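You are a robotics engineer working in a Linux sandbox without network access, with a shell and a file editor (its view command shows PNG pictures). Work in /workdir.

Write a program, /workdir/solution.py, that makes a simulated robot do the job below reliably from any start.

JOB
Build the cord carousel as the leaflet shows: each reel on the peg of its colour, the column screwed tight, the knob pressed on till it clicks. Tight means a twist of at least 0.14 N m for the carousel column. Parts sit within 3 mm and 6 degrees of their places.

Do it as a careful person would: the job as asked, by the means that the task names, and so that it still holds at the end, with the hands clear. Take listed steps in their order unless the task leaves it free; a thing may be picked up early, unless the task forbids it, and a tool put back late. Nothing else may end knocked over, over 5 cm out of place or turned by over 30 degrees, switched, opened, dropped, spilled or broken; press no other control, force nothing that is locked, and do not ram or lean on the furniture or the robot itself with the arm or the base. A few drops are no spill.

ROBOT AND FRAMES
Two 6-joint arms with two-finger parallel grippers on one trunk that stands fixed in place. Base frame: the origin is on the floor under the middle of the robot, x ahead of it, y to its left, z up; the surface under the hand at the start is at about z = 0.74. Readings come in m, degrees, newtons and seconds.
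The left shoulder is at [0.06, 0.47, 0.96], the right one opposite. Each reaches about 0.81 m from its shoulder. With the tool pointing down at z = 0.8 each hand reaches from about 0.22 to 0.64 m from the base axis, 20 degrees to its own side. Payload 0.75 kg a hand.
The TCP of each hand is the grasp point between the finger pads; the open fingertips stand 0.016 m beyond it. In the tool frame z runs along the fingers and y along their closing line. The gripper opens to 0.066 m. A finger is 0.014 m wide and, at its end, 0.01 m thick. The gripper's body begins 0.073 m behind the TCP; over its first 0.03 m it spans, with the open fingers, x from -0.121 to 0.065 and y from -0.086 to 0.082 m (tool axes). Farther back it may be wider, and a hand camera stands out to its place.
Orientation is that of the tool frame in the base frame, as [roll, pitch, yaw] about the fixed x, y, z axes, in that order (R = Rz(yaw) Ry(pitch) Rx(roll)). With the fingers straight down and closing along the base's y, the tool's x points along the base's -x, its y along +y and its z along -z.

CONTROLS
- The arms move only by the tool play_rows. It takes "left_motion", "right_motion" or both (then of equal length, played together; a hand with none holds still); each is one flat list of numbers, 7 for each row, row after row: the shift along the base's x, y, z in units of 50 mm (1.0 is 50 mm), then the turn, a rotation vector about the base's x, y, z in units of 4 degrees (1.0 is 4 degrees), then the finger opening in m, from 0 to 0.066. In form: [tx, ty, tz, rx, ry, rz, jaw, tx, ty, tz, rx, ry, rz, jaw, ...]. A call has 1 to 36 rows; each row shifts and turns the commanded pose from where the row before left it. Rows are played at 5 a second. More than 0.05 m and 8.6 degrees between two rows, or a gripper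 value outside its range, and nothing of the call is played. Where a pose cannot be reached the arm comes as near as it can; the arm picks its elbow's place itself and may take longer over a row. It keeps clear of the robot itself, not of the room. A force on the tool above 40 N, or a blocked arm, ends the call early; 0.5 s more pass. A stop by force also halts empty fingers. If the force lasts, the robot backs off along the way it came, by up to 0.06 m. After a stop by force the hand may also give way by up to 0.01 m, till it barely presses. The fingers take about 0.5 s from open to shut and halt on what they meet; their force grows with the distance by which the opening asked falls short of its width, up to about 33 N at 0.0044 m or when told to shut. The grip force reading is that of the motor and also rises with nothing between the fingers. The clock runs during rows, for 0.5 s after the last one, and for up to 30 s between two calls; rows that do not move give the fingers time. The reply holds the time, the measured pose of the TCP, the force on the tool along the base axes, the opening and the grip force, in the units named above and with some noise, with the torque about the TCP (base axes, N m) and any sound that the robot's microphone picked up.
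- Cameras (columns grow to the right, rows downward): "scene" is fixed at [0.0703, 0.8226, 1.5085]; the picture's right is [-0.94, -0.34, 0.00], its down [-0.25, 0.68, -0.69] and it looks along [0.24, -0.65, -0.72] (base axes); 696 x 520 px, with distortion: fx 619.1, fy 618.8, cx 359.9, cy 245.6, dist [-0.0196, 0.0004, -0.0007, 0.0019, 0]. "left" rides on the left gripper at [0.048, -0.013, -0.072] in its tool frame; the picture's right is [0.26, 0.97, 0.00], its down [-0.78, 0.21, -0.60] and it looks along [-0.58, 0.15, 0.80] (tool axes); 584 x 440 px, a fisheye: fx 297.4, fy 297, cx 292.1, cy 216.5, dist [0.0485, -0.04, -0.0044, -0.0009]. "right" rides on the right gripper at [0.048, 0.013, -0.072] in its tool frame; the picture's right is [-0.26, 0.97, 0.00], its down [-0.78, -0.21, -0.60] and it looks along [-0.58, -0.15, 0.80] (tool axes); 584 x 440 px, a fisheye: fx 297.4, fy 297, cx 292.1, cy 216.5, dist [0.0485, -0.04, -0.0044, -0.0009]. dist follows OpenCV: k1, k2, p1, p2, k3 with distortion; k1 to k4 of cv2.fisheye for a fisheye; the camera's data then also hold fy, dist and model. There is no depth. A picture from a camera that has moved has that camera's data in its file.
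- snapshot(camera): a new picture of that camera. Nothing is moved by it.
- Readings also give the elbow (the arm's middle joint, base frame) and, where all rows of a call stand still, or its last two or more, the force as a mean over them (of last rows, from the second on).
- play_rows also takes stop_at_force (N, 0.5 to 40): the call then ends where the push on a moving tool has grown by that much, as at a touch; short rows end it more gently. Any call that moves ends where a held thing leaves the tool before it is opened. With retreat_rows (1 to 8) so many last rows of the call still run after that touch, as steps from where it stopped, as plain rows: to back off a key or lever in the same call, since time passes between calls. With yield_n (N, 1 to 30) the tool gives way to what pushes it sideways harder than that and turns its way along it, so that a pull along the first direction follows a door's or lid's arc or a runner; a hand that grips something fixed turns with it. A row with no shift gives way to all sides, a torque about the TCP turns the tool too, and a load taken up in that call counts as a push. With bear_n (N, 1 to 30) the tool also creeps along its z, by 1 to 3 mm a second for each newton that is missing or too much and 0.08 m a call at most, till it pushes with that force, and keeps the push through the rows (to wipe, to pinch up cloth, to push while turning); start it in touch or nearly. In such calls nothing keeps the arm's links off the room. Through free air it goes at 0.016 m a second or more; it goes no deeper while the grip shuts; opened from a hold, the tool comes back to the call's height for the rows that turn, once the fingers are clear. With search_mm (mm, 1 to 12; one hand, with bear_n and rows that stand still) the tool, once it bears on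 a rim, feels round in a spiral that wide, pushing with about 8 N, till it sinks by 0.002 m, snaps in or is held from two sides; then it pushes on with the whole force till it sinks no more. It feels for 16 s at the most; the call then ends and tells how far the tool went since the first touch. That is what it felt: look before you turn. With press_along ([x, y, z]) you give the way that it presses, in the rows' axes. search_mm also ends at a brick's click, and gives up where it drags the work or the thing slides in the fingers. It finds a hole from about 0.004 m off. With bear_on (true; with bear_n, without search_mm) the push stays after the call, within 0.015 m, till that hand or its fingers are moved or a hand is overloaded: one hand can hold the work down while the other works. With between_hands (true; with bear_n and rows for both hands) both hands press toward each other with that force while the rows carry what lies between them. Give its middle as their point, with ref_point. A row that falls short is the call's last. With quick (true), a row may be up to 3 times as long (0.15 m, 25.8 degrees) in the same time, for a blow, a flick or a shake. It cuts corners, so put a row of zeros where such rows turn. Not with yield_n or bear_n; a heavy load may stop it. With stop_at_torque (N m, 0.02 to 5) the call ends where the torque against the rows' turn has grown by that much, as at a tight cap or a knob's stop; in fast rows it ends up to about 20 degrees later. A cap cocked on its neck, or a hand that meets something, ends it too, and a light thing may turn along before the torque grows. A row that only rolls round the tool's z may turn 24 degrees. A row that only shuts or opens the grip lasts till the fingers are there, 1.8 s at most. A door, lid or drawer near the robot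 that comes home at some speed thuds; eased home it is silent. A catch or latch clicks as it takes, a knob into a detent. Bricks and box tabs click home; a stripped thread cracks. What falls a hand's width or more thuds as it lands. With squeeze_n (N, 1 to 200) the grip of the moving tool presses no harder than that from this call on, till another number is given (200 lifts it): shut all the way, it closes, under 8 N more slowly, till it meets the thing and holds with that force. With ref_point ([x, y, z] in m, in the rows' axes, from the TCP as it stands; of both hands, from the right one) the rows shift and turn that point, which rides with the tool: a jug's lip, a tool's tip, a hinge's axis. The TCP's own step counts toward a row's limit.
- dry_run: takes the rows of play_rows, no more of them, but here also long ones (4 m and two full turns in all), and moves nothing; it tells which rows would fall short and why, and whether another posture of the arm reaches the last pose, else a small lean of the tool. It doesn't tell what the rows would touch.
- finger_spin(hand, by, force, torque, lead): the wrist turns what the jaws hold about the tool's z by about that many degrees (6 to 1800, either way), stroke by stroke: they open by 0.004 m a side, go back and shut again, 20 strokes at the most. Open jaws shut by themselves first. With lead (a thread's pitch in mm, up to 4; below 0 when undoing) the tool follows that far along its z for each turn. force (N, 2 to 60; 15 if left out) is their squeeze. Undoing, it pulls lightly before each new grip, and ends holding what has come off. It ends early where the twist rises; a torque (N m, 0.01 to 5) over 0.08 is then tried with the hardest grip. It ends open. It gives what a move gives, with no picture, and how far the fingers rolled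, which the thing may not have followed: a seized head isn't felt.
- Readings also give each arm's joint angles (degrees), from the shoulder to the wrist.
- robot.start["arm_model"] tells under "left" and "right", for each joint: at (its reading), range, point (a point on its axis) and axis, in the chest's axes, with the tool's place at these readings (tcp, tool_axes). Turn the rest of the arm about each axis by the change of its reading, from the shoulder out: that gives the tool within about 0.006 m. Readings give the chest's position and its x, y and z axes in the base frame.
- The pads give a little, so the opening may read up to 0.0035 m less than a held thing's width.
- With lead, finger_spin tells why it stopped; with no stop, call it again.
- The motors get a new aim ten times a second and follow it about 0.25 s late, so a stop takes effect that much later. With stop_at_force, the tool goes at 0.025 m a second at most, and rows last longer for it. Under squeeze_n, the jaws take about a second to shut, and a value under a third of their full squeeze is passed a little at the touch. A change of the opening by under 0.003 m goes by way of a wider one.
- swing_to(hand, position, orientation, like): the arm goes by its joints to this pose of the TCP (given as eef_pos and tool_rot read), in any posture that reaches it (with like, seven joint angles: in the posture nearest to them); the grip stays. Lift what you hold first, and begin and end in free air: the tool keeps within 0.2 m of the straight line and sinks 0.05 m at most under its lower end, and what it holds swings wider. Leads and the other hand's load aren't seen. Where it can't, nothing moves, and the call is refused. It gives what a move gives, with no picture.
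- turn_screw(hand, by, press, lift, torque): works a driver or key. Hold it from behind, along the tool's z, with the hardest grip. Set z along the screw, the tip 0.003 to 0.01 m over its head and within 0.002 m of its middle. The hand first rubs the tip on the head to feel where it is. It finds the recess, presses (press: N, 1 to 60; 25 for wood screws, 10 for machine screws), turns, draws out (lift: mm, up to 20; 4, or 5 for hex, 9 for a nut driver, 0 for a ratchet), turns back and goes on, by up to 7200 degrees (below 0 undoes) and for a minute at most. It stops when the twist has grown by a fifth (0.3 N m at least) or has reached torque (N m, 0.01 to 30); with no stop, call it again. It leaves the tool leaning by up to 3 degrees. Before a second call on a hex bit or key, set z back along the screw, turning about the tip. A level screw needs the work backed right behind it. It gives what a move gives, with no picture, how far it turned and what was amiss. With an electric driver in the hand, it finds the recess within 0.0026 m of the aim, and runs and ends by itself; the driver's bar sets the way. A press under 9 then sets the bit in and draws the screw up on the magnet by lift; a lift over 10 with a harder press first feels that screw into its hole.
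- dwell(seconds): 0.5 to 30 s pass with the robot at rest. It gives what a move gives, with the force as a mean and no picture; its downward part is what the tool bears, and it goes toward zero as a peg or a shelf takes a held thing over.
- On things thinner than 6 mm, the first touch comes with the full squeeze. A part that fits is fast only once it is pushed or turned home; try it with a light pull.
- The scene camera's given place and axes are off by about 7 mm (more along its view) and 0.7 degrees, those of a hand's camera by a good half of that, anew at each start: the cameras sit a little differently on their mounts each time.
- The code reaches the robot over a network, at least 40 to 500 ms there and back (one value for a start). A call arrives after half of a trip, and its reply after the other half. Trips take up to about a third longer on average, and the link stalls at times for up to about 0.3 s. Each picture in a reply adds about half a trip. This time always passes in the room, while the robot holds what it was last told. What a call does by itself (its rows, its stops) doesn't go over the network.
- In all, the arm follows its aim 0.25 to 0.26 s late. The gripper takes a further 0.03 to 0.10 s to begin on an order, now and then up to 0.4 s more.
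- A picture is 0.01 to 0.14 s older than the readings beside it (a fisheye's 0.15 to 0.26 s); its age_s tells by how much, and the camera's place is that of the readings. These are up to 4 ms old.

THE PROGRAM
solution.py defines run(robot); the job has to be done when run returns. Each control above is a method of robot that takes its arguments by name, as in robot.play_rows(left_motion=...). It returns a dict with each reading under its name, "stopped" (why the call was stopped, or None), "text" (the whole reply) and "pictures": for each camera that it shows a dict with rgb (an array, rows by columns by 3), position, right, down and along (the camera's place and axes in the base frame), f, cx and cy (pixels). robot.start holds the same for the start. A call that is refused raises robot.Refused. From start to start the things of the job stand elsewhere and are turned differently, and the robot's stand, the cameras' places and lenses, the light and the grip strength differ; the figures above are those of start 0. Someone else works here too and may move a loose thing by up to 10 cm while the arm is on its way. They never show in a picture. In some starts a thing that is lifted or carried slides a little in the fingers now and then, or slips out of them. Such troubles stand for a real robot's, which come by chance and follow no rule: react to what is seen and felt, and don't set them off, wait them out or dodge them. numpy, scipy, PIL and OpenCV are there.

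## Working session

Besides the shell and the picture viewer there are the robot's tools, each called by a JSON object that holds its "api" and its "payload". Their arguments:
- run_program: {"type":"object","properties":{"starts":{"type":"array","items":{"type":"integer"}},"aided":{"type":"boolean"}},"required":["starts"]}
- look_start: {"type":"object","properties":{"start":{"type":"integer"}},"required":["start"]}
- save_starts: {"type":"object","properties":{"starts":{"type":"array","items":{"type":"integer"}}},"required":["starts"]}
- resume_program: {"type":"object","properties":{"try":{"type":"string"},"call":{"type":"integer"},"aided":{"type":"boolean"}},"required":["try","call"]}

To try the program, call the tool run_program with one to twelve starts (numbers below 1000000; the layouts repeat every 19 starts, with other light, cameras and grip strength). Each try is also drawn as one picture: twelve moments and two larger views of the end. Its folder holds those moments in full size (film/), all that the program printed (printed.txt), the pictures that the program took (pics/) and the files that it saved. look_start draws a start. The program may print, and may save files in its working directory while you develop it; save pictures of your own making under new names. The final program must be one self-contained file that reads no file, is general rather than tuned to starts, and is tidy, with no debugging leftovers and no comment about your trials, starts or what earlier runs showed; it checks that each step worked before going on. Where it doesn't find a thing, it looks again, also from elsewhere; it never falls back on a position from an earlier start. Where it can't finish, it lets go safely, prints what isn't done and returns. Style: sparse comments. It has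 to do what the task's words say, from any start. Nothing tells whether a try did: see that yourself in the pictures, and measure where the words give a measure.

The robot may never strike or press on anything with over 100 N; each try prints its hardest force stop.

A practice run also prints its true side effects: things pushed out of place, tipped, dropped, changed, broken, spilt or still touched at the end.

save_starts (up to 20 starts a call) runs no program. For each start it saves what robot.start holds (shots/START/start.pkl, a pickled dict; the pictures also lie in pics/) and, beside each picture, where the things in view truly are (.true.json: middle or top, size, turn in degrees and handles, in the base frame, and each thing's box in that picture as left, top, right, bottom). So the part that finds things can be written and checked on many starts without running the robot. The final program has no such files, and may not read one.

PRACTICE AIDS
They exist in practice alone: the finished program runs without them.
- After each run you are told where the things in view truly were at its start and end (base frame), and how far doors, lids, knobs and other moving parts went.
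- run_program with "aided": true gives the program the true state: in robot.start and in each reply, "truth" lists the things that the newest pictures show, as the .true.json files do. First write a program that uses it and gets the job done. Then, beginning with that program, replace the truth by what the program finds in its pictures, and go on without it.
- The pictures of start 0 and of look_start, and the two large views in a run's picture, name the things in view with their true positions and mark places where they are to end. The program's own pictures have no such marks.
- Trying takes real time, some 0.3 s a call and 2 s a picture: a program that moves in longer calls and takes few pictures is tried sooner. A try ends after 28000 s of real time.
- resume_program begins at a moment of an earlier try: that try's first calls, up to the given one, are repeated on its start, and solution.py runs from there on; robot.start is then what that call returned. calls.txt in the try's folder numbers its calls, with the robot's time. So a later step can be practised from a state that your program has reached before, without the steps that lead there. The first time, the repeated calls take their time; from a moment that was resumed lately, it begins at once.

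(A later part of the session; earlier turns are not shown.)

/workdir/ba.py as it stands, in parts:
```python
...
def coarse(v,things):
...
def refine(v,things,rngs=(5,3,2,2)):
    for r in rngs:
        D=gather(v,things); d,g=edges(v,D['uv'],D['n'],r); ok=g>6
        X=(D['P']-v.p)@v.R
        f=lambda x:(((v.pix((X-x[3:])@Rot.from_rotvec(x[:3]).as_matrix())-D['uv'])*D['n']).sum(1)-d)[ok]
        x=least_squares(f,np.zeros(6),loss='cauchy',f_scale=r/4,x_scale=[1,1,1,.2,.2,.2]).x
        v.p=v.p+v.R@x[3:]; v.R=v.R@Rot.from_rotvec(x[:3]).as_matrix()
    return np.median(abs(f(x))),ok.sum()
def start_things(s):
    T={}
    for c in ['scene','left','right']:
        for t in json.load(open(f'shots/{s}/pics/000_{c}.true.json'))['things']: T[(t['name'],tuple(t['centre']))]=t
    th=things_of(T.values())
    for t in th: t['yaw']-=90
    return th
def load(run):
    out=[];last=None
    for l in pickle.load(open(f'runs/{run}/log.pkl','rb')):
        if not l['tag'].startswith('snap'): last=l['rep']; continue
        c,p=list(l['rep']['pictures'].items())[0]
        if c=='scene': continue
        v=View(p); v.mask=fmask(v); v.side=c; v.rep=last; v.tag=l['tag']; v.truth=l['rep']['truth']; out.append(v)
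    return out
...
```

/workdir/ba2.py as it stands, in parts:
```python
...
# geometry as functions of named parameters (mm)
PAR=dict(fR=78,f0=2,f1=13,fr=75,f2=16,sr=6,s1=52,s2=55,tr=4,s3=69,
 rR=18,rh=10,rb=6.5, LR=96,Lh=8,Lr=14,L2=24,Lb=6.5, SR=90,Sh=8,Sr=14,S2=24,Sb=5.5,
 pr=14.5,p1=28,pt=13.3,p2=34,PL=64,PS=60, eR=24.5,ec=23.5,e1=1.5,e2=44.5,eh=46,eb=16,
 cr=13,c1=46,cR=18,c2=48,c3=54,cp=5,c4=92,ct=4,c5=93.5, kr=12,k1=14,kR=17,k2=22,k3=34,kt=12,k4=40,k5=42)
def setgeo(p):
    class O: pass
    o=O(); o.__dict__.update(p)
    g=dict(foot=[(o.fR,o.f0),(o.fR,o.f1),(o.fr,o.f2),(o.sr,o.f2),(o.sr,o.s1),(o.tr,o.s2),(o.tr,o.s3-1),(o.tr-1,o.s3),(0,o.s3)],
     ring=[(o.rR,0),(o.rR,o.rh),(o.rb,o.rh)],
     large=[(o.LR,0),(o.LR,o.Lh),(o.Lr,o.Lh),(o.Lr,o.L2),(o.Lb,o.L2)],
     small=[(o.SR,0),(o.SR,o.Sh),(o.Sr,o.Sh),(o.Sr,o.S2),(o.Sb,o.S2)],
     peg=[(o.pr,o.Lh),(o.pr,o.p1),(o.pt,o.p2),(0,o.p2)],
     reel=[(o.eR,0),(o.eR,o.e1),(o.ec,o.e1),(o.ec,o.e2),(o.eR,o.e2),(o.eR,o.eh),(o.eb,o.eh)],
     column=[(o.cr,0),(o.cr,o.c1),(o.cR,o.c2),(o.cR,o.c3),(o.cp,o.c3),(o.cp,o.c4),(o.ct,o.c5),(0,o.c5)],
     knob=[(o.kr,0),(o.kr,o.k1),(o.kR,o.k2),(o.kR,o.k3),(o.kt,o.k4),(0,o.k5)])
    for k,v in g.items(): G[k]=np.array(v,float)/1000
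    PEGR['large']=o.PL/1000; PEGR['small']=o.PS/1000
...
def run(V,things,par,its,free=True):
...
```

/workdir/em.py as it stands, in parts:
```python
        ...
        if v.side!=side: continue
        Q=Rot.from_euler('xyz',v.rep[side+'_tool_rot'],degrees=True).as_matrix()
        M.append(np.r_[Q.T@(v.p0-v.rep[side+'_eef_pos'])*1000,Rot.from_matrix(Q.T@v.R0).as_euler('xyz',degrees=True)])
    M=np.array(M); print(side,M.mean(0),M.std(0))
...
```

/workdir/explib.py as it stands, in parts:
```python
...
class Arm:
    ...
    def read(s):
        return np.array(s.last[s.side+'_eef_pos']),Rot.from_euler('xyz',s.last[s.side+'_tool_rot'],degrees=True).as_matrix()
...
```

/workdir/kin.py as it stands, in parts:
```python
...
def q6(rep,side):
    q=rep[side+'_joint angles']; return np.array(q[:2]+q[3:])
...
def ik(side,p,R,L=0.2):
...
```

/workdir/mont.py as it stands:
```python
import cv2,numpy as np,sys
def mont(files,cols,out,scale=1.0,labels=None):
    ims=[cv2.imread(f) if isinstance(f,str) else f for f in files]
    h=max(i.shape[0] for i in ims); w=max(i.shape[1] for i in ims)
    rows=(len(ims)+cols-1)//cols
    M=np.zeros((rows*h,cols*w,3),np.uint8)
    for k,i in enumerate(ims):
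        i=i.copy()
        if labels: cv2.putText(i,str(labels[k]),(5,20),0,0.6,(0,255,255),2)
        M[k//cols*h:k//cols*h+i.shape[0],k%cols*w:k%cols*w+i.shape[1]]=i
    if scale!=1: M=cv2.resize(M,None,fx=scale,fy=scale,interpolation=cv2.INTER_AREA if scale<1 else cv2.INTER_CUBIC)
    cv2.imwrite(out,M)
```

{"api": "run_program", "payload": {"starts": [0,7,10], "aided": true}}

```text
start 0: the program ran to its end; ended at 252 s after 148 calls; force stops 0; side effects: none; picture: runs/004_start0/film.png
truly, at the start (base frame, m): carousel foot middle [0.386, 0.118, 0.775], turned -91.0 degrees; thrust ring middle [0.475, 0.237, 0.745], turned -86.0 degrees; large turntable middle [0.496, 0.386, 0.757], turned -86.0 degrees; satin cord reel middle [0.257, -0.069, 0.763], turned -79.0 degrees; satin cord reel middle [0.278, 0.247, 0.763], turned -69.0 degrees; satin cord reel middle [0.241, 0.457, 0.763], turned 102.0 degrees; satin cord reel middle [0.314, -0.225, 0.763], turned -141.0 degrees; satin cord reel middle [0.345, 0.37, 0.763], turned 70.0 degrees; small turntable middle [0.486, -0.126, 0.757], turned -5.0 degrees; satin cord reel middle [0.26, 0.082, 0.763], turned -88.0 degrees; satin cord reel middle [0.41, 0.541, 0.763], turned 147.0 degrees; satin cord reel middle [0.261, 0.161, 0.763], turned 89.0 degrees; satin cord reel middle [0.261, 0.327, 0.763], turned 13.0 degrees; satin cord reel middle [0.341, -0.077, 0.763], turned 74.0 degrees; carousel column middle [0.553, 0.215, 0.787], turned -92.0 degrees; carousel knob middle [0.594, 0.096, 0.761], turned -56.0 degrees
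truly, at the end (base frame, m): carousel foot middle [0.386, 0.118, 0.775], turned -91.0 degrees; thrust ring middle [0.475, 0.237, 0.745], turned -86.0 degrees; large turntable middle [0.496, 0.386, 0.757], turned -86.0 degrees; satin cord reel middle [0.257, -0.069, 0.763], turned -79.0 degrees; satin cord reel middle [0.278, 0.247, 0.763], turned -69.0 degrees; satin cord reel middle [0.241, 0.457, 0.763], turned 102.0 degrees; satin cord reel middle [0.314, -0.225, 0.763], turned -141.0 degrees; satin cord reel middle [0.345, 0.37, 0.763], turned 70.0 degrees; small turntable middle [0.486, -0.126, 0.757], turned -5.0 degrees; satin cord reel middle [0.26, 0.082, 0.763], turned -88.0 degrees; satin cord reel middle [0.41, 0.541, 0.763], turned 147.0 degrees; satin cord reel middle [0.261, 0.161, 0.763], turned 89.0 degrees; satin cord reel middle [0.261, 0.327, 0.763], turned 13.0 degrees; satin cord reel middle [0.341, -0.077, 0.763], turned 74.0 degrees; carousel column middle [0.553, 0.215, 0.787], turned -92.0 degrees; carousel knob middle [0.594, 0.096, 0.761], turned -56.0 degrees
 [] 0.9
stair right t 178.0 err [-2.3 -4.6 -4.4] [0.1 1.5 0.3] F [-8.7, -6.0, -1.6] op 0.0661 None [] 0.9
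snap stair ['right'] 1.5
stair right t 180.2 err [-2.6 -3.5 -1.1] [ 0.5  1.4 -0. ] F [-12.9, -10.0, -1.6] op 0.0661 None [] 1.2
stair right t 181.8 err [-1.5 -4.4  0.3] [0.5 1.  0.2] F [-8.0, -6.8, -0.1] op 0.0661 None [] 1.2
stair right t 183.4 err [-1.6 -4.8  0.9] [ 0.3  1.1 -0. ] F [-13.6, -11.2, -1.1] op 0.0661 None [] 0.9
snap stair ['right'] 1.5
rand right t 192.7 err [ -1.7  -0.9 -10.9] [-0.3  2.2  0.5] F [13.2, 7.9, 0.2] op 0.0661 None [] 1.8
snap rand ['right'] 1.5
rand right t 196.3 err [-2.1 -0.9  1.8] [1.  1.1 0.2] F [-12.4, -3.0, -3.1] op 0.0661 None [] 1.8
snap rand ['right'] 1.4
rand right t 200.7 err [-0.1 -1.5  3.6] [ 0.1 -0.  -0.1] F [7.7, 3.4, -0.2] op 0.0661 None [] 2.6
snap rand ['right'] 2.0
rand right t 204.9 err [-1.5 -2.3 -0.9] [0.4 0.6 0.2] F [-11.2, -11.3, -1.7] op 0.0661 None [] 2.0
snap rand ['right'] 1.5
rand right t 207.9 err [-0.3 -3.2  0.2] [0.3 0.2 0.3] F [-12.9, -13.2, -3.3] op 0.0661 None [] 1.4
snap rand ['right'] 1.4
rand right t 211.1 err [ 0.1 -1.  -0.5] [ 0.3  0.9 -0.3] F [-12.5, -16.9, -3.6] op 0.0661 None [] 1.8
snap rand ['right'] 1.5
rand right t 215.1 err [ 0.3 -1.2 -3.1] [0.4 1.7 0.5] F [10.3, 5.0, -1.8] op 0.0661 None [] 1.8
snap rand ['right'] 1.5
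rand right t 218.8 err [-1.8 -2.5  0.3] [0.3 0.1 0.4] F [-8.5, -7.7, -1.5] op 0.0661 None [] 1.8
snap rand ['right'] 2.1
rand right t 222.3 err [ 1.1 -0.2  0.9] [ 1.   0.4 -0.3] F [4.4, 2.3, -0.5] op 0.0661 None [] 1.4
snap rand ['right'] 1.4
rand right t 226.7 err [ 1.7 -1.  -0.6] [ 0.   2.3 -0.3] F [9.2, 4.6, -1.3] op 0.0661 None [] 1.7
snap rand ['right'] 1.6
rand right t 230.7 err [-1.7 -3.1  1.4] [0.6 0.9 0.2] F [-10.3, -6.9, -1.8] op 0.0661 None [] 1.7
snap rand ['right'] 1.5
rand right t 234.2 err [-0.9 -0.3 -3. ] [0.4 0.4 0.4] F [4.2, 7.2, 0.0] op 0.0661 None [] 1.3
snap rand ['right'] 1.4
rand right t 239.0 err [-3.9  0.5  1.5] [ 1.2  1.7 -0. ] F [-6.5, -0.3, -2.6] op 0.0661 None [] 2.2
snap rand ['right'] 1.8
rand right t 242.4 err [-3.3 -2.1  0.1] [0.6 1.4 0.7] F [-8.4, -4.4, -0.7] op 0.0661 None [] 1.4
snap rand ['right'] 1.4
rand right t 245.9 err [ 0.4 -1.4  1.6] [0.1 0.  0.1] F [7.0, 6.7, -1.3] op 0.0661 None [] 1.2
snap rand ['right'] 1.4
rand right t 249.3 err [-1.2  0.4  2.4] [0.8 0.8 0.3] F [6.3, 2.9, -0.7] op 0.0661 None [] 1.2
snap rand ['right'] 1.4
 right t 251.9 err [-1.7  1.8  2.1] [1.2 0.6 0.3] F [0.0, 0.7, -5.5] op 0.0661 None [] 1.0

start 7: the program ran to its end; ended at 194 s after 148 calls; force stops 0; side effects: none; picture: runs/004_start7/film.png
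truly, at the start (base frame, m): carousel foot middle [0.409, 0.158, 0.775], turned -93.0 degrees; thrust ring middle [0.588, 0.033, 0.745], turned -164.0 degrees; large turntable middle [0.532, 0.38, 0.757], turned -12.0 degrees; satin cord reel middle [0.343, -0.245, 0.763], turned 61.0 degrees; satin cord reel middle [0.262, 0.253, 0.763], turned -8.0 degrees; satin cord reel middle [0.433, 0.57, 0.763], turned -132.0 degrees; satin cord reel middle [0.327, -0.108, 0.763], turned 59.0 degrees; satin cord reel middle [0.341, 0.297, 0.763], turned 53.0 degrees; small turntable middle [0.54, -0.179, 0.757], turned 97.0 degrees; satin cord reel middle [0.374, 0.012, 0.763], turned -86.0 degrees; satin cord reel middle [0.342, 0.526, 0.763], turned -146.0 degrees; satin cord reel middle [0.276, -0.017, 0.763], turned 130.0 degrees; satin cord reel middle [0.259, 0.41, 0.763], turned 166.0 degrees; satin cord reel middle [0.236, 0.072, 0.763], turned -147.0 degrees; carousel column middle [0.525, -0.011, 0.787], turned 76.0 degrees; carousel knob middle [0.618, 0.099, 0.761], turned -151.0 degrees
truly, at the end (base frame, m): carousel foot middle [0.409, 0.158, 0.775], turned -93.0 degrees; thrust ring middle [0.588, 0.033, 0.745], turned -164.0 degrees; large turntable middle [0.532, 0.38, 0.757], turned -12.0 degrees; satin cord reel middle [0.343, -0.245, 0.763], turned 61.0 degrees; satin cord reel middle [0.262, 0.253, 0.763], turned -8.0 degrees; satin cord reel middle [0.433, 0.57, 0.763], turned -132.0 degrees; satin cord reel middle [0.327, -0.108, 0.763], turned 59.0 degrees; satin cord reel middle [0.341, 0.297, 0.763], turned 53.0 degrees; small turntable middle [0.54, -0.179, 0.757], turned 97.0 degrees; satin cord reel middle [0.374, 0.012, 0.763], turned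 -86.0 degrees; satin cord reel middle [0.342, 0.526, 0.763], turned -146.0 degrees; satin cord reel middle [0.276, -0.017, 0.763], turned 130.0 degrees; satin cord reel middle [0.259, 0.41, 0.763], turned 166.0 degrees; satin cord reel middle [0.236, 0.072, 0.763], turned -147.0 degrees; carousel knob middle [0.618, 0.099, 0.761], turned -151.0 degrees
.6, -8.3, -3.4] op 0.066 None [] 0.7
stair right t 135.2 err [-0.7 -2.1 -2.2] [ 0.4  0.8 -0. ] F [5.8, 3.0, 2.1] op 0.066 None [] 0.7
snap stair ['right'] 1.3
stair right t 136.6 err [-0.9 -2.1 -1.2] [0.6 0.6 0.2] F [-7.0, -3.4, -1.0] op 0.066 None [] 0.7
stair right t 137.8 err [-1.2 -2.5  0.5] [ 0.5  0.8 -0.1] F [-9.1, -7.0, 0.1] op 0.066 None [] 0.7
stair right t 139.1 err [-0.9 -2.7  1.2] [0.5 0.5 0.2] F [-11.7, -7.7, -0.5] op 0.066 None [] 1.1
snap stair ['right'] 1.3
rand right t 147.3 err [ -1.1  -1.1 -11. ] [-0.2  2.3  0.3] F [11.2, 7.2, -0.6] op 0.066 None [] 1.2
snap rand ['right'] 1.8
rand right t 150.1 err [-2.9  0.4  2. ] [0.9 0.9 0.1] F [-13.0, -2.8, -2.8] op 0.066 None [] 1.5
snap rand ['right'] 2.6
rand right t 153.7 err [-1.2 -1.1  3.5] [ 0.   0.  -0.2] F [8.6, 3.3, -1.3] op 0.066 None [] 2.1
snap rand ['right'] 1.4
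rand right t 157.2 err [-2.2 -1.5 -1.7] [0.4 0.5 0. ] F [-6.1, -5.5, 0.4] op 0.066 None [] 2.4
snap rand ['right'] 1.8
rand right t 159.4 err [-0.2 -1.9 -0.9] [0.3 0.1 0.2] F [-12.6, -13.6, -3.1] op 0.066 None [] 1.1
snap rand ['right'] 1.4
rand right t 161.8 err [-0.7  0.3  0.2] [0.7 0.8 0. ] F [-4.4, -5.3, -0.6] op 0.066 None [] 1.4
snap rand ['right'] 1.3
rand right t 165.0 err [-1.1  0.2 -2.9] [0.2 1.8 0.4] F [10.5, 4.7, -0.7] op 0.066 None [] 1.7
snap rand ['right'] 1.5
rand right t 168.2 err [-1.8 -1.1 -0.8] [ 0.1 -0.2  0.4] F [-9.5, -7.4, -0.9] op 0.066 None [] 1.5
snap rand ['right'] 1.6
rand right t 170.8 err [ 0.7  1.  -2. ] [ 0.9  0.8 -0.3] F [8.5, 3.0, -1.4] op 0.066 None [] 1.3
snap rand ['right'] 1.3
rand right t 174.4 err [ 1.   0.9 -1.6] [ 0.4  2.  -0.3] F [9.3, 5.8, -0.9] op 0.066 None [] 1.7
snap rand ['right'] 1.4
rand right t 177.6 err [-2.2 -1.3  0.6] [0.4 0.5 0.1] F [-10.0, -8.6, -1.9] op 0.066 None [] 1.5
snap rand ['right'] 1.5
rand right t 180.2 err [-1.4 -0.2 -2.4] [0.1 0.6 0.2] F [1.0, 2.2, -0.8] op 0.066 None [] 1.4
snap rand ['right'] 1.2
rand right t 184.0 err [-2.5  1.9  1.8] [ 1.1  1.3 -0.1] F [-8.2, -0.8, -2.6] op 0.066 None [] 1.7
snap rand ['right'] 1.2
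rand right t 186.6 err [-4.4 -1.1  1.7] [0.8 1.1 0.5] F [-8.0, -4.4, 0.7] op 0.066 None [] 1.2
snap rand ['right'] 1.9
rand right t 189.2 err [-0.8  0.3 -0.1] [-0.2  0.   0.1] F [6.9, 7.7, -1.2] op 0.066 None [] 1.0
snap rand ['right'] 1.7
rand right t 191.8 err [-2.5  1.7  1. ] [0.7 1.1 0.1] F [9.1, 3.3, -1.3] op 0.066 None [] 1.1
snap rand ['right'] 1.2
 right t 193.6 err [-2.1  3.2  0.5] [1.  0.7 0.1] F [1.3, 0.7, -5.1] op 0.066 None [] 0.9

start 10: the program ran to its end; ended at 186 s after 148 calls; force stops 0; side effects: none; picture: runs/004_start10/film.png
truly, at the start (base frame, m): carousel foot middle [0.36, 0.05, 0.775], turned -90.0 degrees; thrust ring middle [0.489, -0.027, 0.745], turned -8.0 degrees; large turntable middle [0.475, 0.348, 0.757], turned 89.0 degrees; satin cord reel middle [0.334, -0.342, 0.763], turned 71.0 degrees; satin cord reel middle [0.341, 0.181, 0.763], turned 172.0 degrees; satin cord reel middle [0.276, 0.427, 0.763], turned -88.0 degrees; satin cord reel middle [0.239, -0.367, 0.763], turned -140.0 degrees; satin cord reel middle [0.235, 0.137, 0.763], turned -72.0 degrees; small turntable middle [0.526, -0.173, 0.757], turned 89.0 degrees; satin cord reel middle [0.564, 0.069, 0.763], turned 3.0 degrees; satin cord reel middle [0.446, 0.183, 0.763], turned 20.0 degrees; satin cord reel middle [0.355, -0.183, 0.763], turned -22.0 degrees; satin cord reel middle [0.305, 0.266, 0.763], turned 38.0 degrees; satin cord reel middle [0.259, -0.201, 0.763], turned -28.0 degrees; carousel column middle [0.489, 0.092, 0.787], turned 133.0 degrees; carousel knob middle [0.275, -0.082, 0.761], turned -76.0 degrees
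truly, at the end (base frame, m): carousel foot middle [0.36, 0.05, 0.775], turned -90.0 degrees; thrust ring middle [0.489, -0.027, 0.745], turned -8.0 degrees; large turntable middle [0.475, 0.348, 0.757], turned 89.0 degrees; satin cord reel middle [0.334, -0.342, 0.763], turned 71.0 degrees; satin cord reel middle [0.341, 0.181, 0.763], turned 172.0 degrees; satin cord reel middle [0.276, 0.427, 0.763], turned -88.0 degrees; satin cord reel middle [0.239, -0.367, 0.763], turned -140.0 degrees; satin cord reel middle [0.235, 0.137, 0.763], turned -72.0 degrees; small turntable middle [0.526, -0.173, 0.757], turned 89.0 degrees; satin cord reel middle [0.564, 0.069, 0.763], turned 3.0 degrees; satin cord reel middle [0.446, 0.183, 0.763], turned 20.0 degrees; satin cord reel middle [0.355, -0.183, 0.763], turned -22.0 degrees; satin cord reel middle [0.305, 0.266, 0.763], turned 38.0 degrees; satin cord reel middle [0.259, -0.201, 0.763], turned -28.0 degrees; carousel column middle [0.489, 0.092, 0.787], turned 133.0 degrees; carousel knob middle [0.275, -0.082, 0.761], turned -76.0 degrees
30.1 err [-1.  -3.1 -7. ] [-0.1  1.   0.1] F [0.9, 0.1, -0.7] op 0.0657 None [] 0.7
snap stair ['right'] 1.3
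stair right t 131.4 err [-1.4 -3.2 -5.7] [ 0.   0.9 -0.1] F [-10.8, -6.5, -2.2] op 0.0657 None [] 0.7
stair right t 132.6 err [-2.1 -2.1 -4.4] [0.4 0.7 0.1] F [-11.1, -7.4, -2.7] op 0.0657 None [] 0.9
stair right t 133.7 err [-1.4 -2.7 -2.7] [ 0.2  0.4 -0.1] F [-14.5, -9.1, -1.4] op 0.0657 None [] 1.0
snap stair ['right'] 1.3
rand right t 141.8 err [ -0.7  -1.3 -13.2] [-0.4  1.9  0.1] F [11.6, 8.5, -0.3] op 0.0657 None [] 1.4
snap rand ['right'] 1.6
rand right t 144.4 err [-1.3 -1.3 -1.5] [ 0.7  0.7 -0.1] F [-7.1, -2.4, -1.1] op 0.0657 None [] 1.5
snap rand ['right'] 1.3
rand right t 147.9 err [ 0.4 -0.8  0.7] [-0.2 -0.  -0.4] F [6.7, 4.1, -1.3] op 0.0657 None [] 1.9
snap rand ['right'] 1.7
rand right t 151.2 err [-1.4 -2.5 -3.9] [ 0.2  0.2 -0.1] F [-11.4, -10.2, -2.1] op 0.0657 None [] 2.2
snap rand ['right'] 2.3
rand right t 153.2 err [ 0.7 -2.2 -3.1] [-0.1  0.2 -0.2] F [-6.6, -7.8, -0.2] op 0.0657 None [] 1.2
snap rand ['right'] 1.4
rand right t 155.5 err [-1.   0.1 -4.2] [ 0.2  0.4 -0.2] F [-8.3, -12.6, -3.8] op 0.0657 None [] 1.2
snap rand ['right'] 1.6
rand right t 158.6 err [ 0.  -0.8 -6.7] [0.1 1.6 0.4] F [10.7, 4.6, -1.0] op 0.0657 None [] 1.5
snap rand ['right'] 1.3
rand right t 161.5 err [-1.6 -1.2 -3.6] [-0.1  0.2  0.3] F [-10.4, -8.5, -3.0] op 0.0657 None [] 1.6
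snap rand ['right'] 1.6
rand right t 163.9 err [ 0.3  0.4 -2.9] [ 0.8  0.5 -0.1] F [2.3, 0.8, -1.9] op 0.0657 None [] 1.3
snap rand ['right'] 1.5
rand right t 167.4 err [ 2.1 -0.5 -3.5] [ 0.4  1.9 -0.3] F [9.2, 4.5, -2.0] op 0.0657 None [] 1.7
snap rand ['right'] 1.3
rand right t 170.5 err [-1.2 -0.8 -1.2] [0.5 0.5 0.1] F [-10.2, -8.7, -2.3] op 0.0657 None [] 1.5
snap rand ['right'] 1.6
rand right t 173.0 err [-0.3 -1.4 -4. ] [-0.2  0.3  0.1] F [-2.9, -3.6, -1.8] op 0.0657 None [] 1.2
snap rand ['right'] 1.3
rand right t 176.6 err [-2.6  0.7 -0.3] [ 1.   1.1 -0.5] F [-7.6, -1.1, -3.8] op 0.0657 None [] 1.7
snap rand ['right'] 1.2
rand right t 179.1 err [-3.6 -0.2 -1.9] [0.3 1.1 0.1] F [-8.6, -3.6, -1.4] op 0.0657 None [] 1.5
snap rand ['right'] 1.3
rand right t 181.6 err [ 1.2 -0.9 -0.5] [-0.4 -0.1  0. ] F [5.7, 6.8, -2.7] op 0.0657 None [] 1.1
snap rand ['right'] 1.6
rand right t 184.1 err [-2.5  0.2  0.2] [0.4 0.7 0.1] F [7.5, 3.2, 0.4] op 0.0657 None [] 1.2
snap rand ['right'] 2.1
 right t 185.8 err [-1.3  1.3 -2.3] [ 0.8  0.5 -0.2] F [-0.2, -0.4, -6.2] op 0.0657 None [] 0.9
```

```bash
ls /workdir/runs
```

```text
002_start0
003_start0
004_start0
004_start10
004_start7
```

```bash
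cd /workdir; python3 -c "import matplotlib; print(matplotlib.__version__)"; cat > st.py <<'E'
from ba import *
import matplotlib; matplotlib.use('Agg'); import matplotlib.pyplot as plt
fig,ax=plt.subplots(3,6,figsize=(19,10))
for k,s in enumerate((0,7,10)):
  L=pickle.load(open(f'runs/004_start{s}/log.pkl','rb'))
  for side in ('left','right'):
    C=[];M=[];J=[]
    for l in L:
        if l['tag']=='stair' and l['side']==side:
            r=l['rep']; Q=Rot.from_euler('xyz',r[side+'_tool_rot'],degrees=True).as_matrix()
            C.append(ik(side,l['p'],l['R'])); M.append(ik(side,r[side+'_eef_pos'],Q)); J.append(q6(r,side))
    C,M,J=np.array(C),np.array(M),np.array(J)
    for j in range(6): ax[k,j].plot(C[:,j]-C[-1,j],M[:,j]-C[-1,j],'.-'); ax[k,j].grid(True); ax[k,j].axline((0,0),slope=1,c='k',lw=.5)
plt.tight_layout(); plt.savefig('v/a.png',dpi=90)
E
python3 st.py
```

```text
Traceback (most recent call last):
  File "<string>", line 1, in <module>
    import matplotlib; print(matplotlib.__version__)
    ^^^^^^^^^^^^^^^^^
ModuleNotFoundError: No module named 'matplotlib'
Traceback (most recent call last):
  File "/workdir/st.py", line 2, in <module>
    import matplotlib; matplotlib.use('Agg'); import matplotlib.pyplot as plt
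    ^^^^^^^^^^^^^^^^^
ModuleNotFoundError: No module named 'matplotlib'
```

View /workdir/v/a.png

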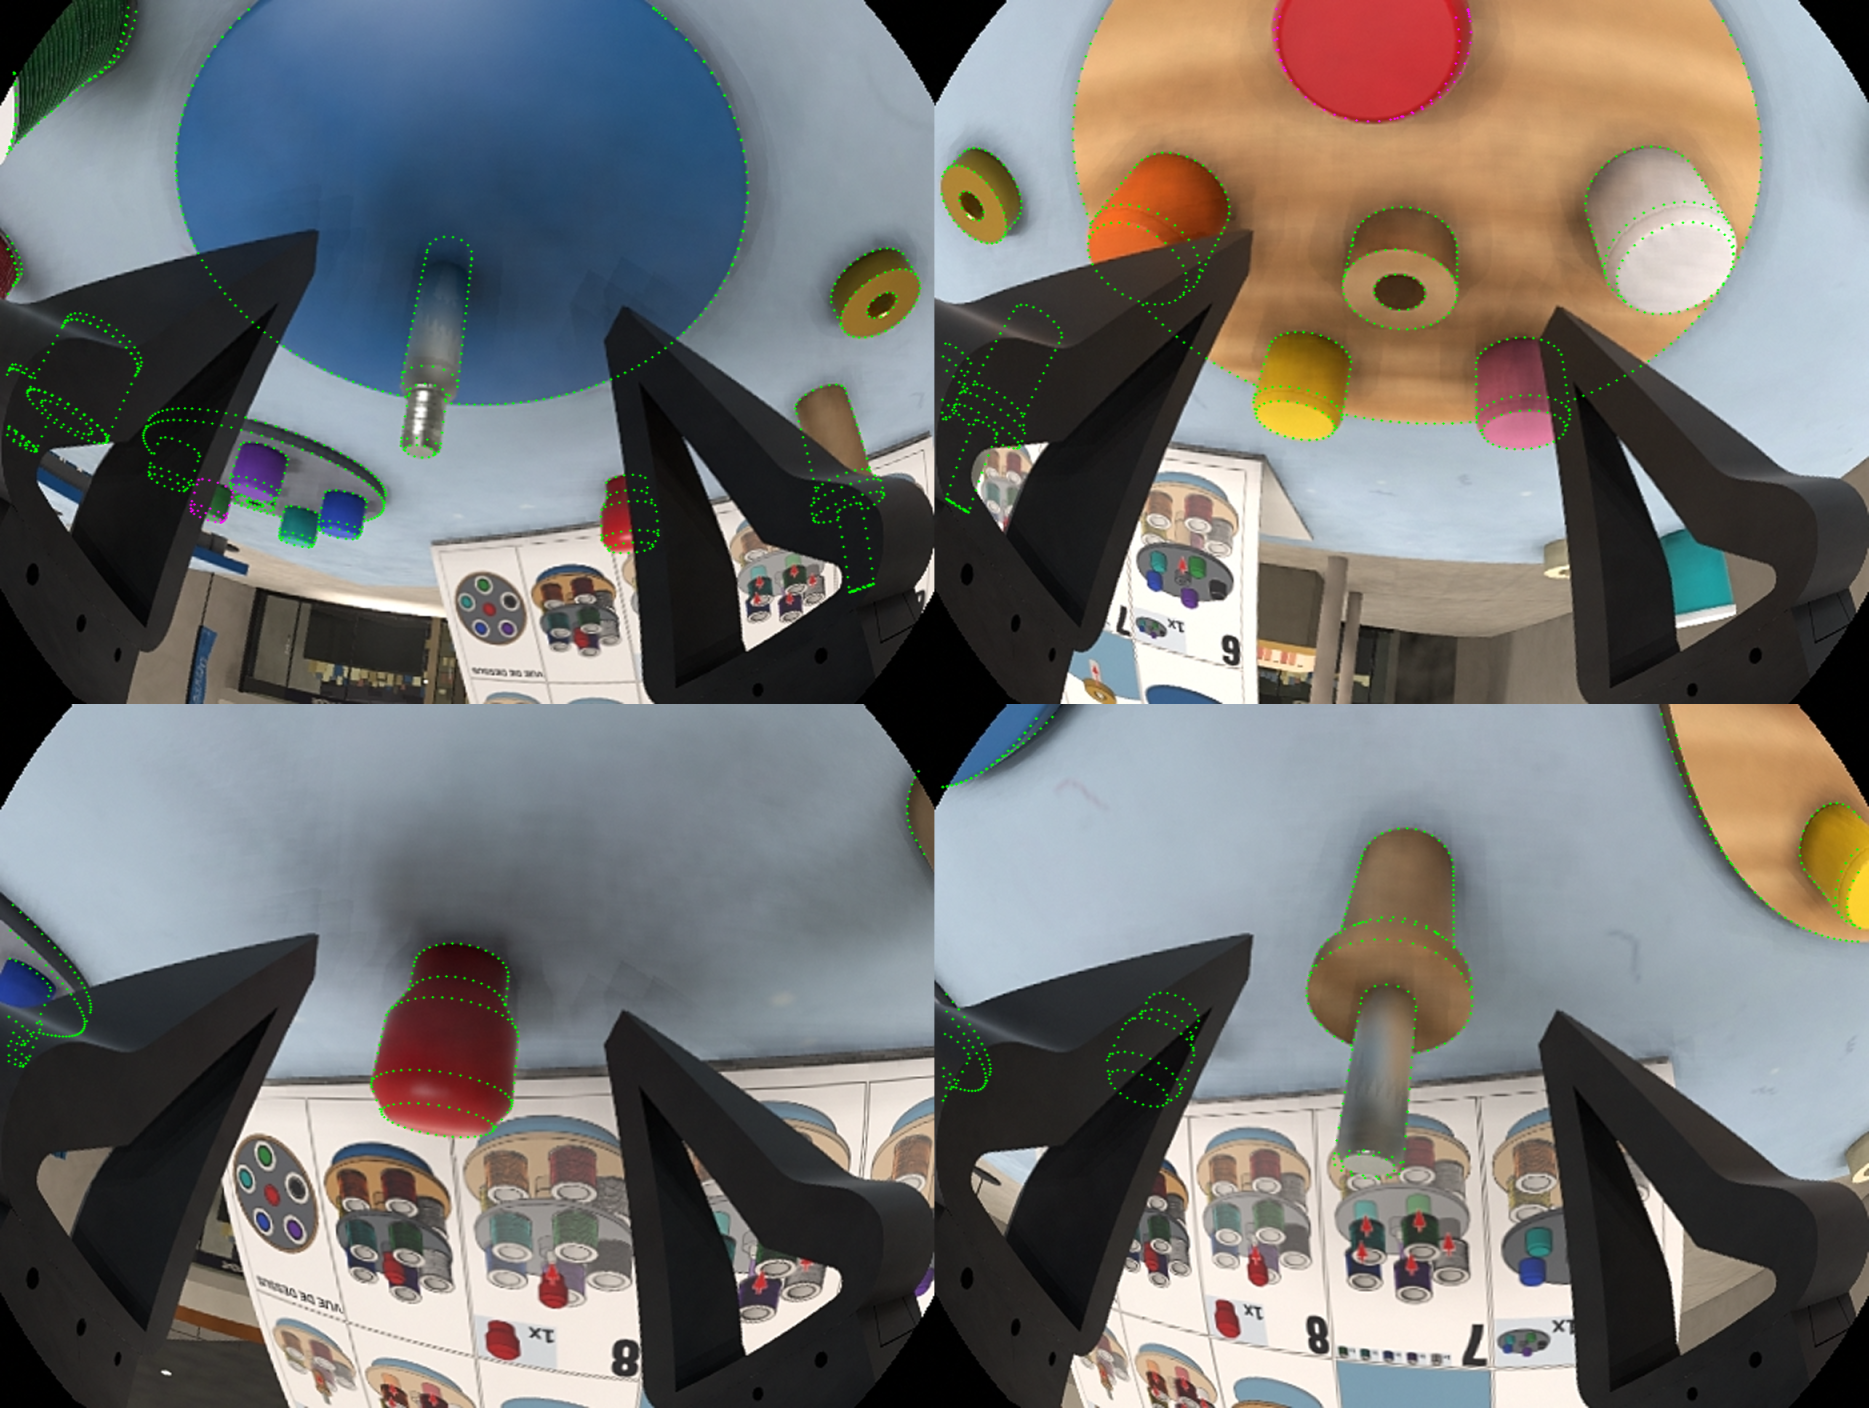

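```bash
cd /workdir; cat >> mont.py <<'E'
def plot(series,w=300,h=260,title='',diag=False,line=True):
    im=np.full((h,w,3),255,np.uint8); X=np.concatenate([s[0] for s in series]); Y=np.concatenate([s[1] for s in series])
    x0,x1,y0,y1=X.min(),X.max()+1e-9,Y.min(),Y.max()+1e-9
    f=lambda x,y:(int(35+(x-x0)/(x1-x0)*(w-45)),int(h-20-(y-y0)/(y1-y0)*(h-40)))
    cv2.rectangle(im,f(x0,y0),f(x1,y1),(200,200,200))
    if y0<0<y1: cv2.line(im,f(x0,0),f(x1,0),(200,200,200))
    if diag: cv2.line(im,f(x0,x0),f(x1,x1),(150,150,150))
    for (x,y),c in zip(series,[(200,0,0),(0,0,220),(0,150,0),(0,140,220),(160,0,160),(0,0,0)]*9):
        P=[f(a,b) for a,b in zip(x,y)]
        if line: cv2.polylines(im,[np.array(P)],False,c,1,cv2.LINE_AA)
        for p in P: cv2.circle(im,p,2,c,-1)
    for t,p in [('%.2g'%y1,(0,22)),('%.2g'%y0,(0,h-20)),('%.3g'%x0,(30,h-5)),('%.3g'%x1,(w-40,h-5)),(title,(60,13))]: cv2.putText(im,t,p,0,.4,(0,0,0))
    return im
E
cat > st.py <<'E'
from ba import *
from mont import plot
ims=[]
for k,s in enumerate((0,10)):
  L=pickle.load(open(f'runs/004_start{s}/log.pkl','rb')); S=[[] for j in range(6)]
  for side in ('left','right'):
    C=[];M=[];J=[]
    for l in L:
        if l['tag']=='stair' and l['side']==side:
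            r=l['rep']; Q=Rot.from_euler('xyz',r[side+'_tool_rot'],degrees=True).as_matrix()
            C.append(ik(side,l['p'],l['R'])); M.append(ik(side,r[side+'_eef_pos'],Q)); J.append(q6(r,side))
    C,M,J=np.array(C),np.array(M),np.array(J)
    for j in range(6): S[j].append((C[:,j]-C[-1,j],M[:,j]-C[-1,j]))
  ims+=[plot(S[j],title=f'j{j}',diag=True) for j in range(6)]
mont(ims,6,'v/a.png')
E
python3 st.py
```

```text
(no output)
```

View /workdir/v/a.png

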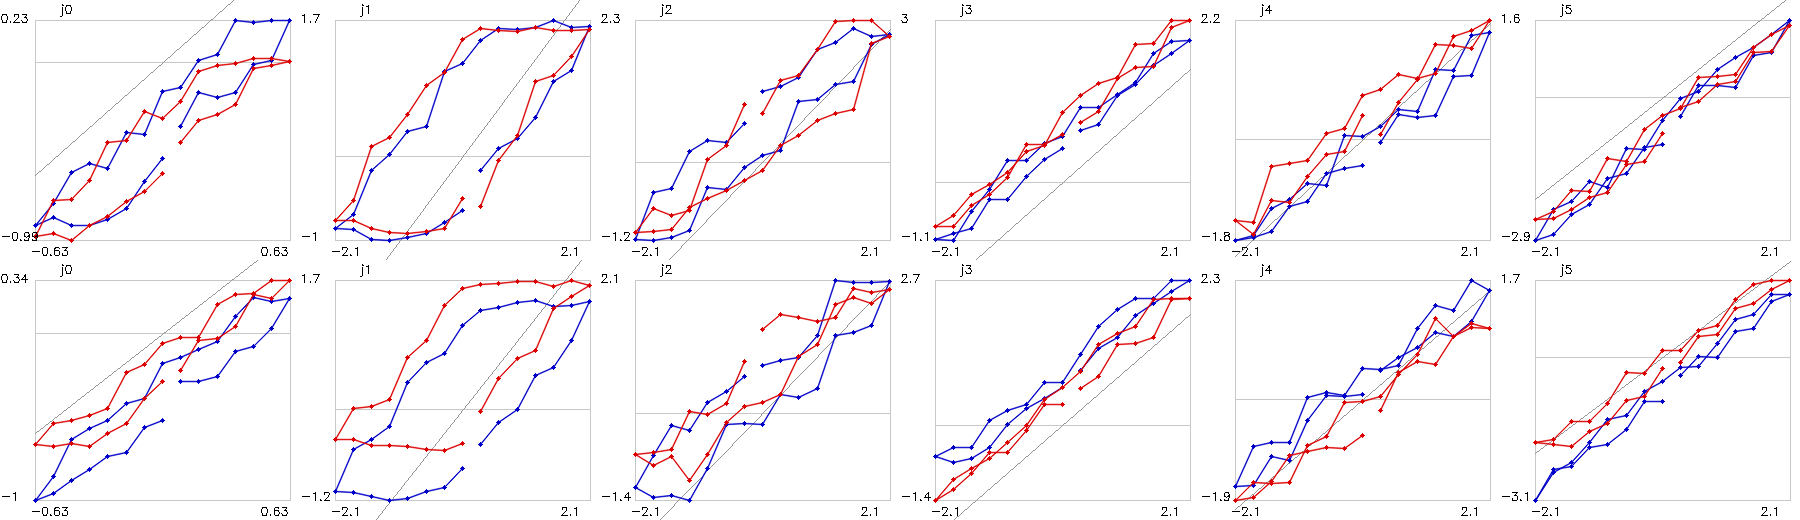

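```bash
cd /workdir; python3 - <<'E'
s=open('ba2.py').read()
a=s.index('PAR=dict('); b=s.index('def setgeo')
s=s[:a]+"""PAR=dict(fR=77.6,f0=1,f1=12.5,fr=20,f2=21,sr=5.94,s1=53.23,s2=56.20,tr=3.87,s3=69.29,rR=17.91,rh=9.92,rb=6.72,LR=95.90,Lh=7.95,Lr=13.92,L2=23.99,Lb=6.26,SR=90.09,Sh=7.87,Sr=13.93,S2=23.91,Sb=6.11,pr=15.06,p1=29.67,pt=13.28,p2=33.83,PL=62.95,PS=63.12,eR=24.5,ec=24,e1=1.5,e2=44.5,eh=46,eb=16,cr=13.94,c1=44,cR=17.91,c2=49.95,c3=55.91,cp=5.93,c4=92,ct=4.58,c5=93.41,kr=12.59,k1=9.69,kR=16.63,k2=17.88,k3=35.15,kt=13.09,k4=41.15,k5=42.00)
"""+s[b:]
open('ba2.py','w').write(s)
E
cat > ba3.py <<'E'
from ba2 import *
import sys
setgeo(PAR); s=int(sys.argv[1])
V=load(f'004_start{s}'); things=start_things(s)
for i,t in enumerate(things): t['id']=i; t['pos0']=t['pos'].copy()
for v in V: v.things=things; coarse(v,things); refine(v,things)
run(V,things,PAR,[4,3,2,2,1.5,1.5])
for v in V: v.im=None; v.D=None
pickle.dump((V,things,PAR),open(f'V4_{s}.pkl','wb'))
for i,v in enumerate(V):
    if 'stair' in v.tag and s==0: print(i,v.tag,v.side,'%.2f'%v.res,(v.p0-V[0].p0)*1000,'dp',(v.p-v.p0)*1000,'dr',Rot.from_matrix(v.R@v.R0.T).as_rotvec(degrees=True))
E
export OMP_NUM_THREADS=1 OPENBLAS_NUM_THREADS=1; (python3 ba3.py 0 > o0.txt &  python3 ba3.py 7 > o7.txt; wait; python3 ba3.py 10 > o10.txt); tail -n +6 o0.txt o7.txt o10.txt
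```

```text
==> o0.txt <==
1.5 0.17335377633571625
fR=77.32, f0=1.38, f1=13.18, fr=19.77, f2=21.87, sr=5.90, s1=55.84, s2=58.14, tr=3.85, s3=69.23, rR=17.91, rh=9.74, rb=6.57, LR=95.88, Lh=7.83, Lr=13.88, L2=23.91, Lb=6.11, SR=89.95, Sh=7.74, Sr=13.92, S2=23.79, Sb=6.03, pr=14.96, p1=29.34, pt=13.26, p2=33.64, PL=62.96, PS=63.01, eR=24.62, ec=23.91, e1=4.14, e2=44.45, eh=44.83, eb=15.73, cr=13.93, c1=42.74, cR=17.93, c2=49.95, c3=55.90, cp=5.88, c4=92.44, ct=4.59, c5=93.22, kr=12.50, k1=9.24, kR=16.53, k2=17.55, k3=34.67, kt=12.80, k4=40.71, k5=42.00
0 snap stair left 0.12 [0. 0. 0.] dp [2.6  5.79 0.43] dr [ 1.66  1.26 -1.42]
1 snap stair left 0.12 [-2.1 -3.8 -2.1] dp [2.53 5.99 0.52] dr [ 1.67  1.26 -1.44]
2 snap stair left 0.12 [-4.9 -9.4 -3.7] dp [2.46 5.64 0.65] dr [ 1.61  1.24 -1.48]
3 snap stair left 0.12 [-2.7 -8.6 -5. ] dp [2.55 5.96 0.51] dr [ 1.64  1.23 -1.45]
4 snap stair left 0.12 [-0.7 -3.8 -8.6] dp [2.65 5.89 0.44] dr [ 1.65  1.27 -1.44]
5 snap stair left 0.13 [ 1.6  1.3 -6.1] dp [2.72 5.71 0.27] dr [ 1.68  1.27 -1.41]
6 snap stair left 0.12 [ 4.7  5.2 -3.8] dp [2.55 5.71 0.34] dr [ 1.71  1.26 -1.37]
7 snap stair left 0.13 [ 6.   8.8 -2.2] dp [2.7  5.78 0.65] dr [ 1.7   1.31 -1.37]
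8 snap stair left 0.14 [4.  7.  0.3] dp [2.67 5.85 0.31] dr [ 1.7   1.27 -1.38]
9 snap stair left 0.12 [1.2 2.4 1.4] dp [2.49 5.72 0.34] dr [ 1.69  1.25 -1.4 ]
26 snap stair right 0.18 [  95.8 -296.5    3. ] dp [-0.89  6.95 -6.41] dr [-0.96 -0.94  0.41]
27 snap stair right 0.20 [  94.1 -291.7   -1.5] dp [-1.05  6.92 -6.37] dr [-0.97 -0.96  0.41]
28 snap stair right 0.21 [  91.5 -287.5   -4.6] dp [-1.38  6.93 -6.72] dr [-0.97 -0.96  0.41]
29 snap stair right 0.20 [  93.2 -288.7   -7.3] dp [-1.3   7.03 -6.7 ] dr [-0.95 -0.95  0.44]
30 snap stair right 0.19 [  94.8 -292.8   -9.6] dp [-1.09  6.92 -6.53] dr [-0.97 -0.96  0.44]
31 snap stair right 0.22 [  98.1 -297.2   -7.9] dp [-1.    6.82 -6.5 ] dr [-0.94 -0.98  0.45]
32 snap stair right 0.18 [ 101.2 -301.4   -3.6] dp [-0.92  7.07 -6.55] dr [-0.97 -0.97  0.42]
33 snap stair right 0.19 [ 102.1 -305.5   -3. ] dp [-0.77  6.96 -6.45] dr [-0.97 -0.95  0.43]
34 snap stair right 0.20 [  99.7 -302.9    1.3] dp [-0.79  6.76 -6.5 ] dr [-0.94 -0.9   0.46]
35 snap stair right 0.20 [  97.1 -298.1    3.2] dp [-0.94  6.75 -6.6 ] dr [-0.93 -0.95  0.42]

==> o7.txt <==
1.5 0.20836350321769714
fR=77.44, f0=1.89, f1=12.82, fr=19.40, f2=22.22, sr=5.97, s1=55.45, s2=55.19, tr=3.93, s3=69.26, rR=17.76, rh=9.29, rb=5.63, LR=95.96, Lh=7.70, Lr=13.90, L2=23.80, Lb=5.66, SR=89.95, Sh=7.55, Sr=13.92, S2=23.57, Sb=6.17, pr=14.99, p1=28.76, pt=13.25, p2=33.51, PL=62.97, PS=62.94, eR=24.68, ec=23.84, e1=4.39, e2=44.25, eh=44.82, eb=15.61, cr=13.78, c1=41.99, cR=17.91, c2=50.15, c3=55.73, cp=5.81, c4=92.17, ct=4.59, c5=92.99, kr=12.46, k1=8.62, kR=16.32, k2=17.31, k3=33.62, kt=12.81, k4=40.42, k5=42.00

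==> o10.txt <==
1.5 0.191441610455513
fR=77.19, f0=-1.74, f1=13.33, fr=18.80, f2=22.47, sr=5.89, s1=56.19, s2=55.68, tr=3.83, s3=69.27, rR=17.90, rh=9.42, rb=6.33, LR=95.82, Lh=7.69, Lr=13.93, L2=23.70, Lb=6.02, SR=89.98, Sh=7.49, Sr=13.92, S2=23.55, Sb=6.13, pr=15.02, p1=28.88, pt=13.27, p2=33.44, PL=62.97, PS=62.99, eR=24.71, ec=23.72, e1=4.03, e2=44.02, eh=44.52, eb=15.61, cr=13.91, c1=44.15, cR=17.88, c2=49.55, c3=55.61, cp=5.87, c4=91.09, ct=4.77, c5=92.80, kr=12.88, k1=10.08, kR=16.53, k2=17.16, k3=35.01, kt=12.82, k4=40.95, k5=42.00
```

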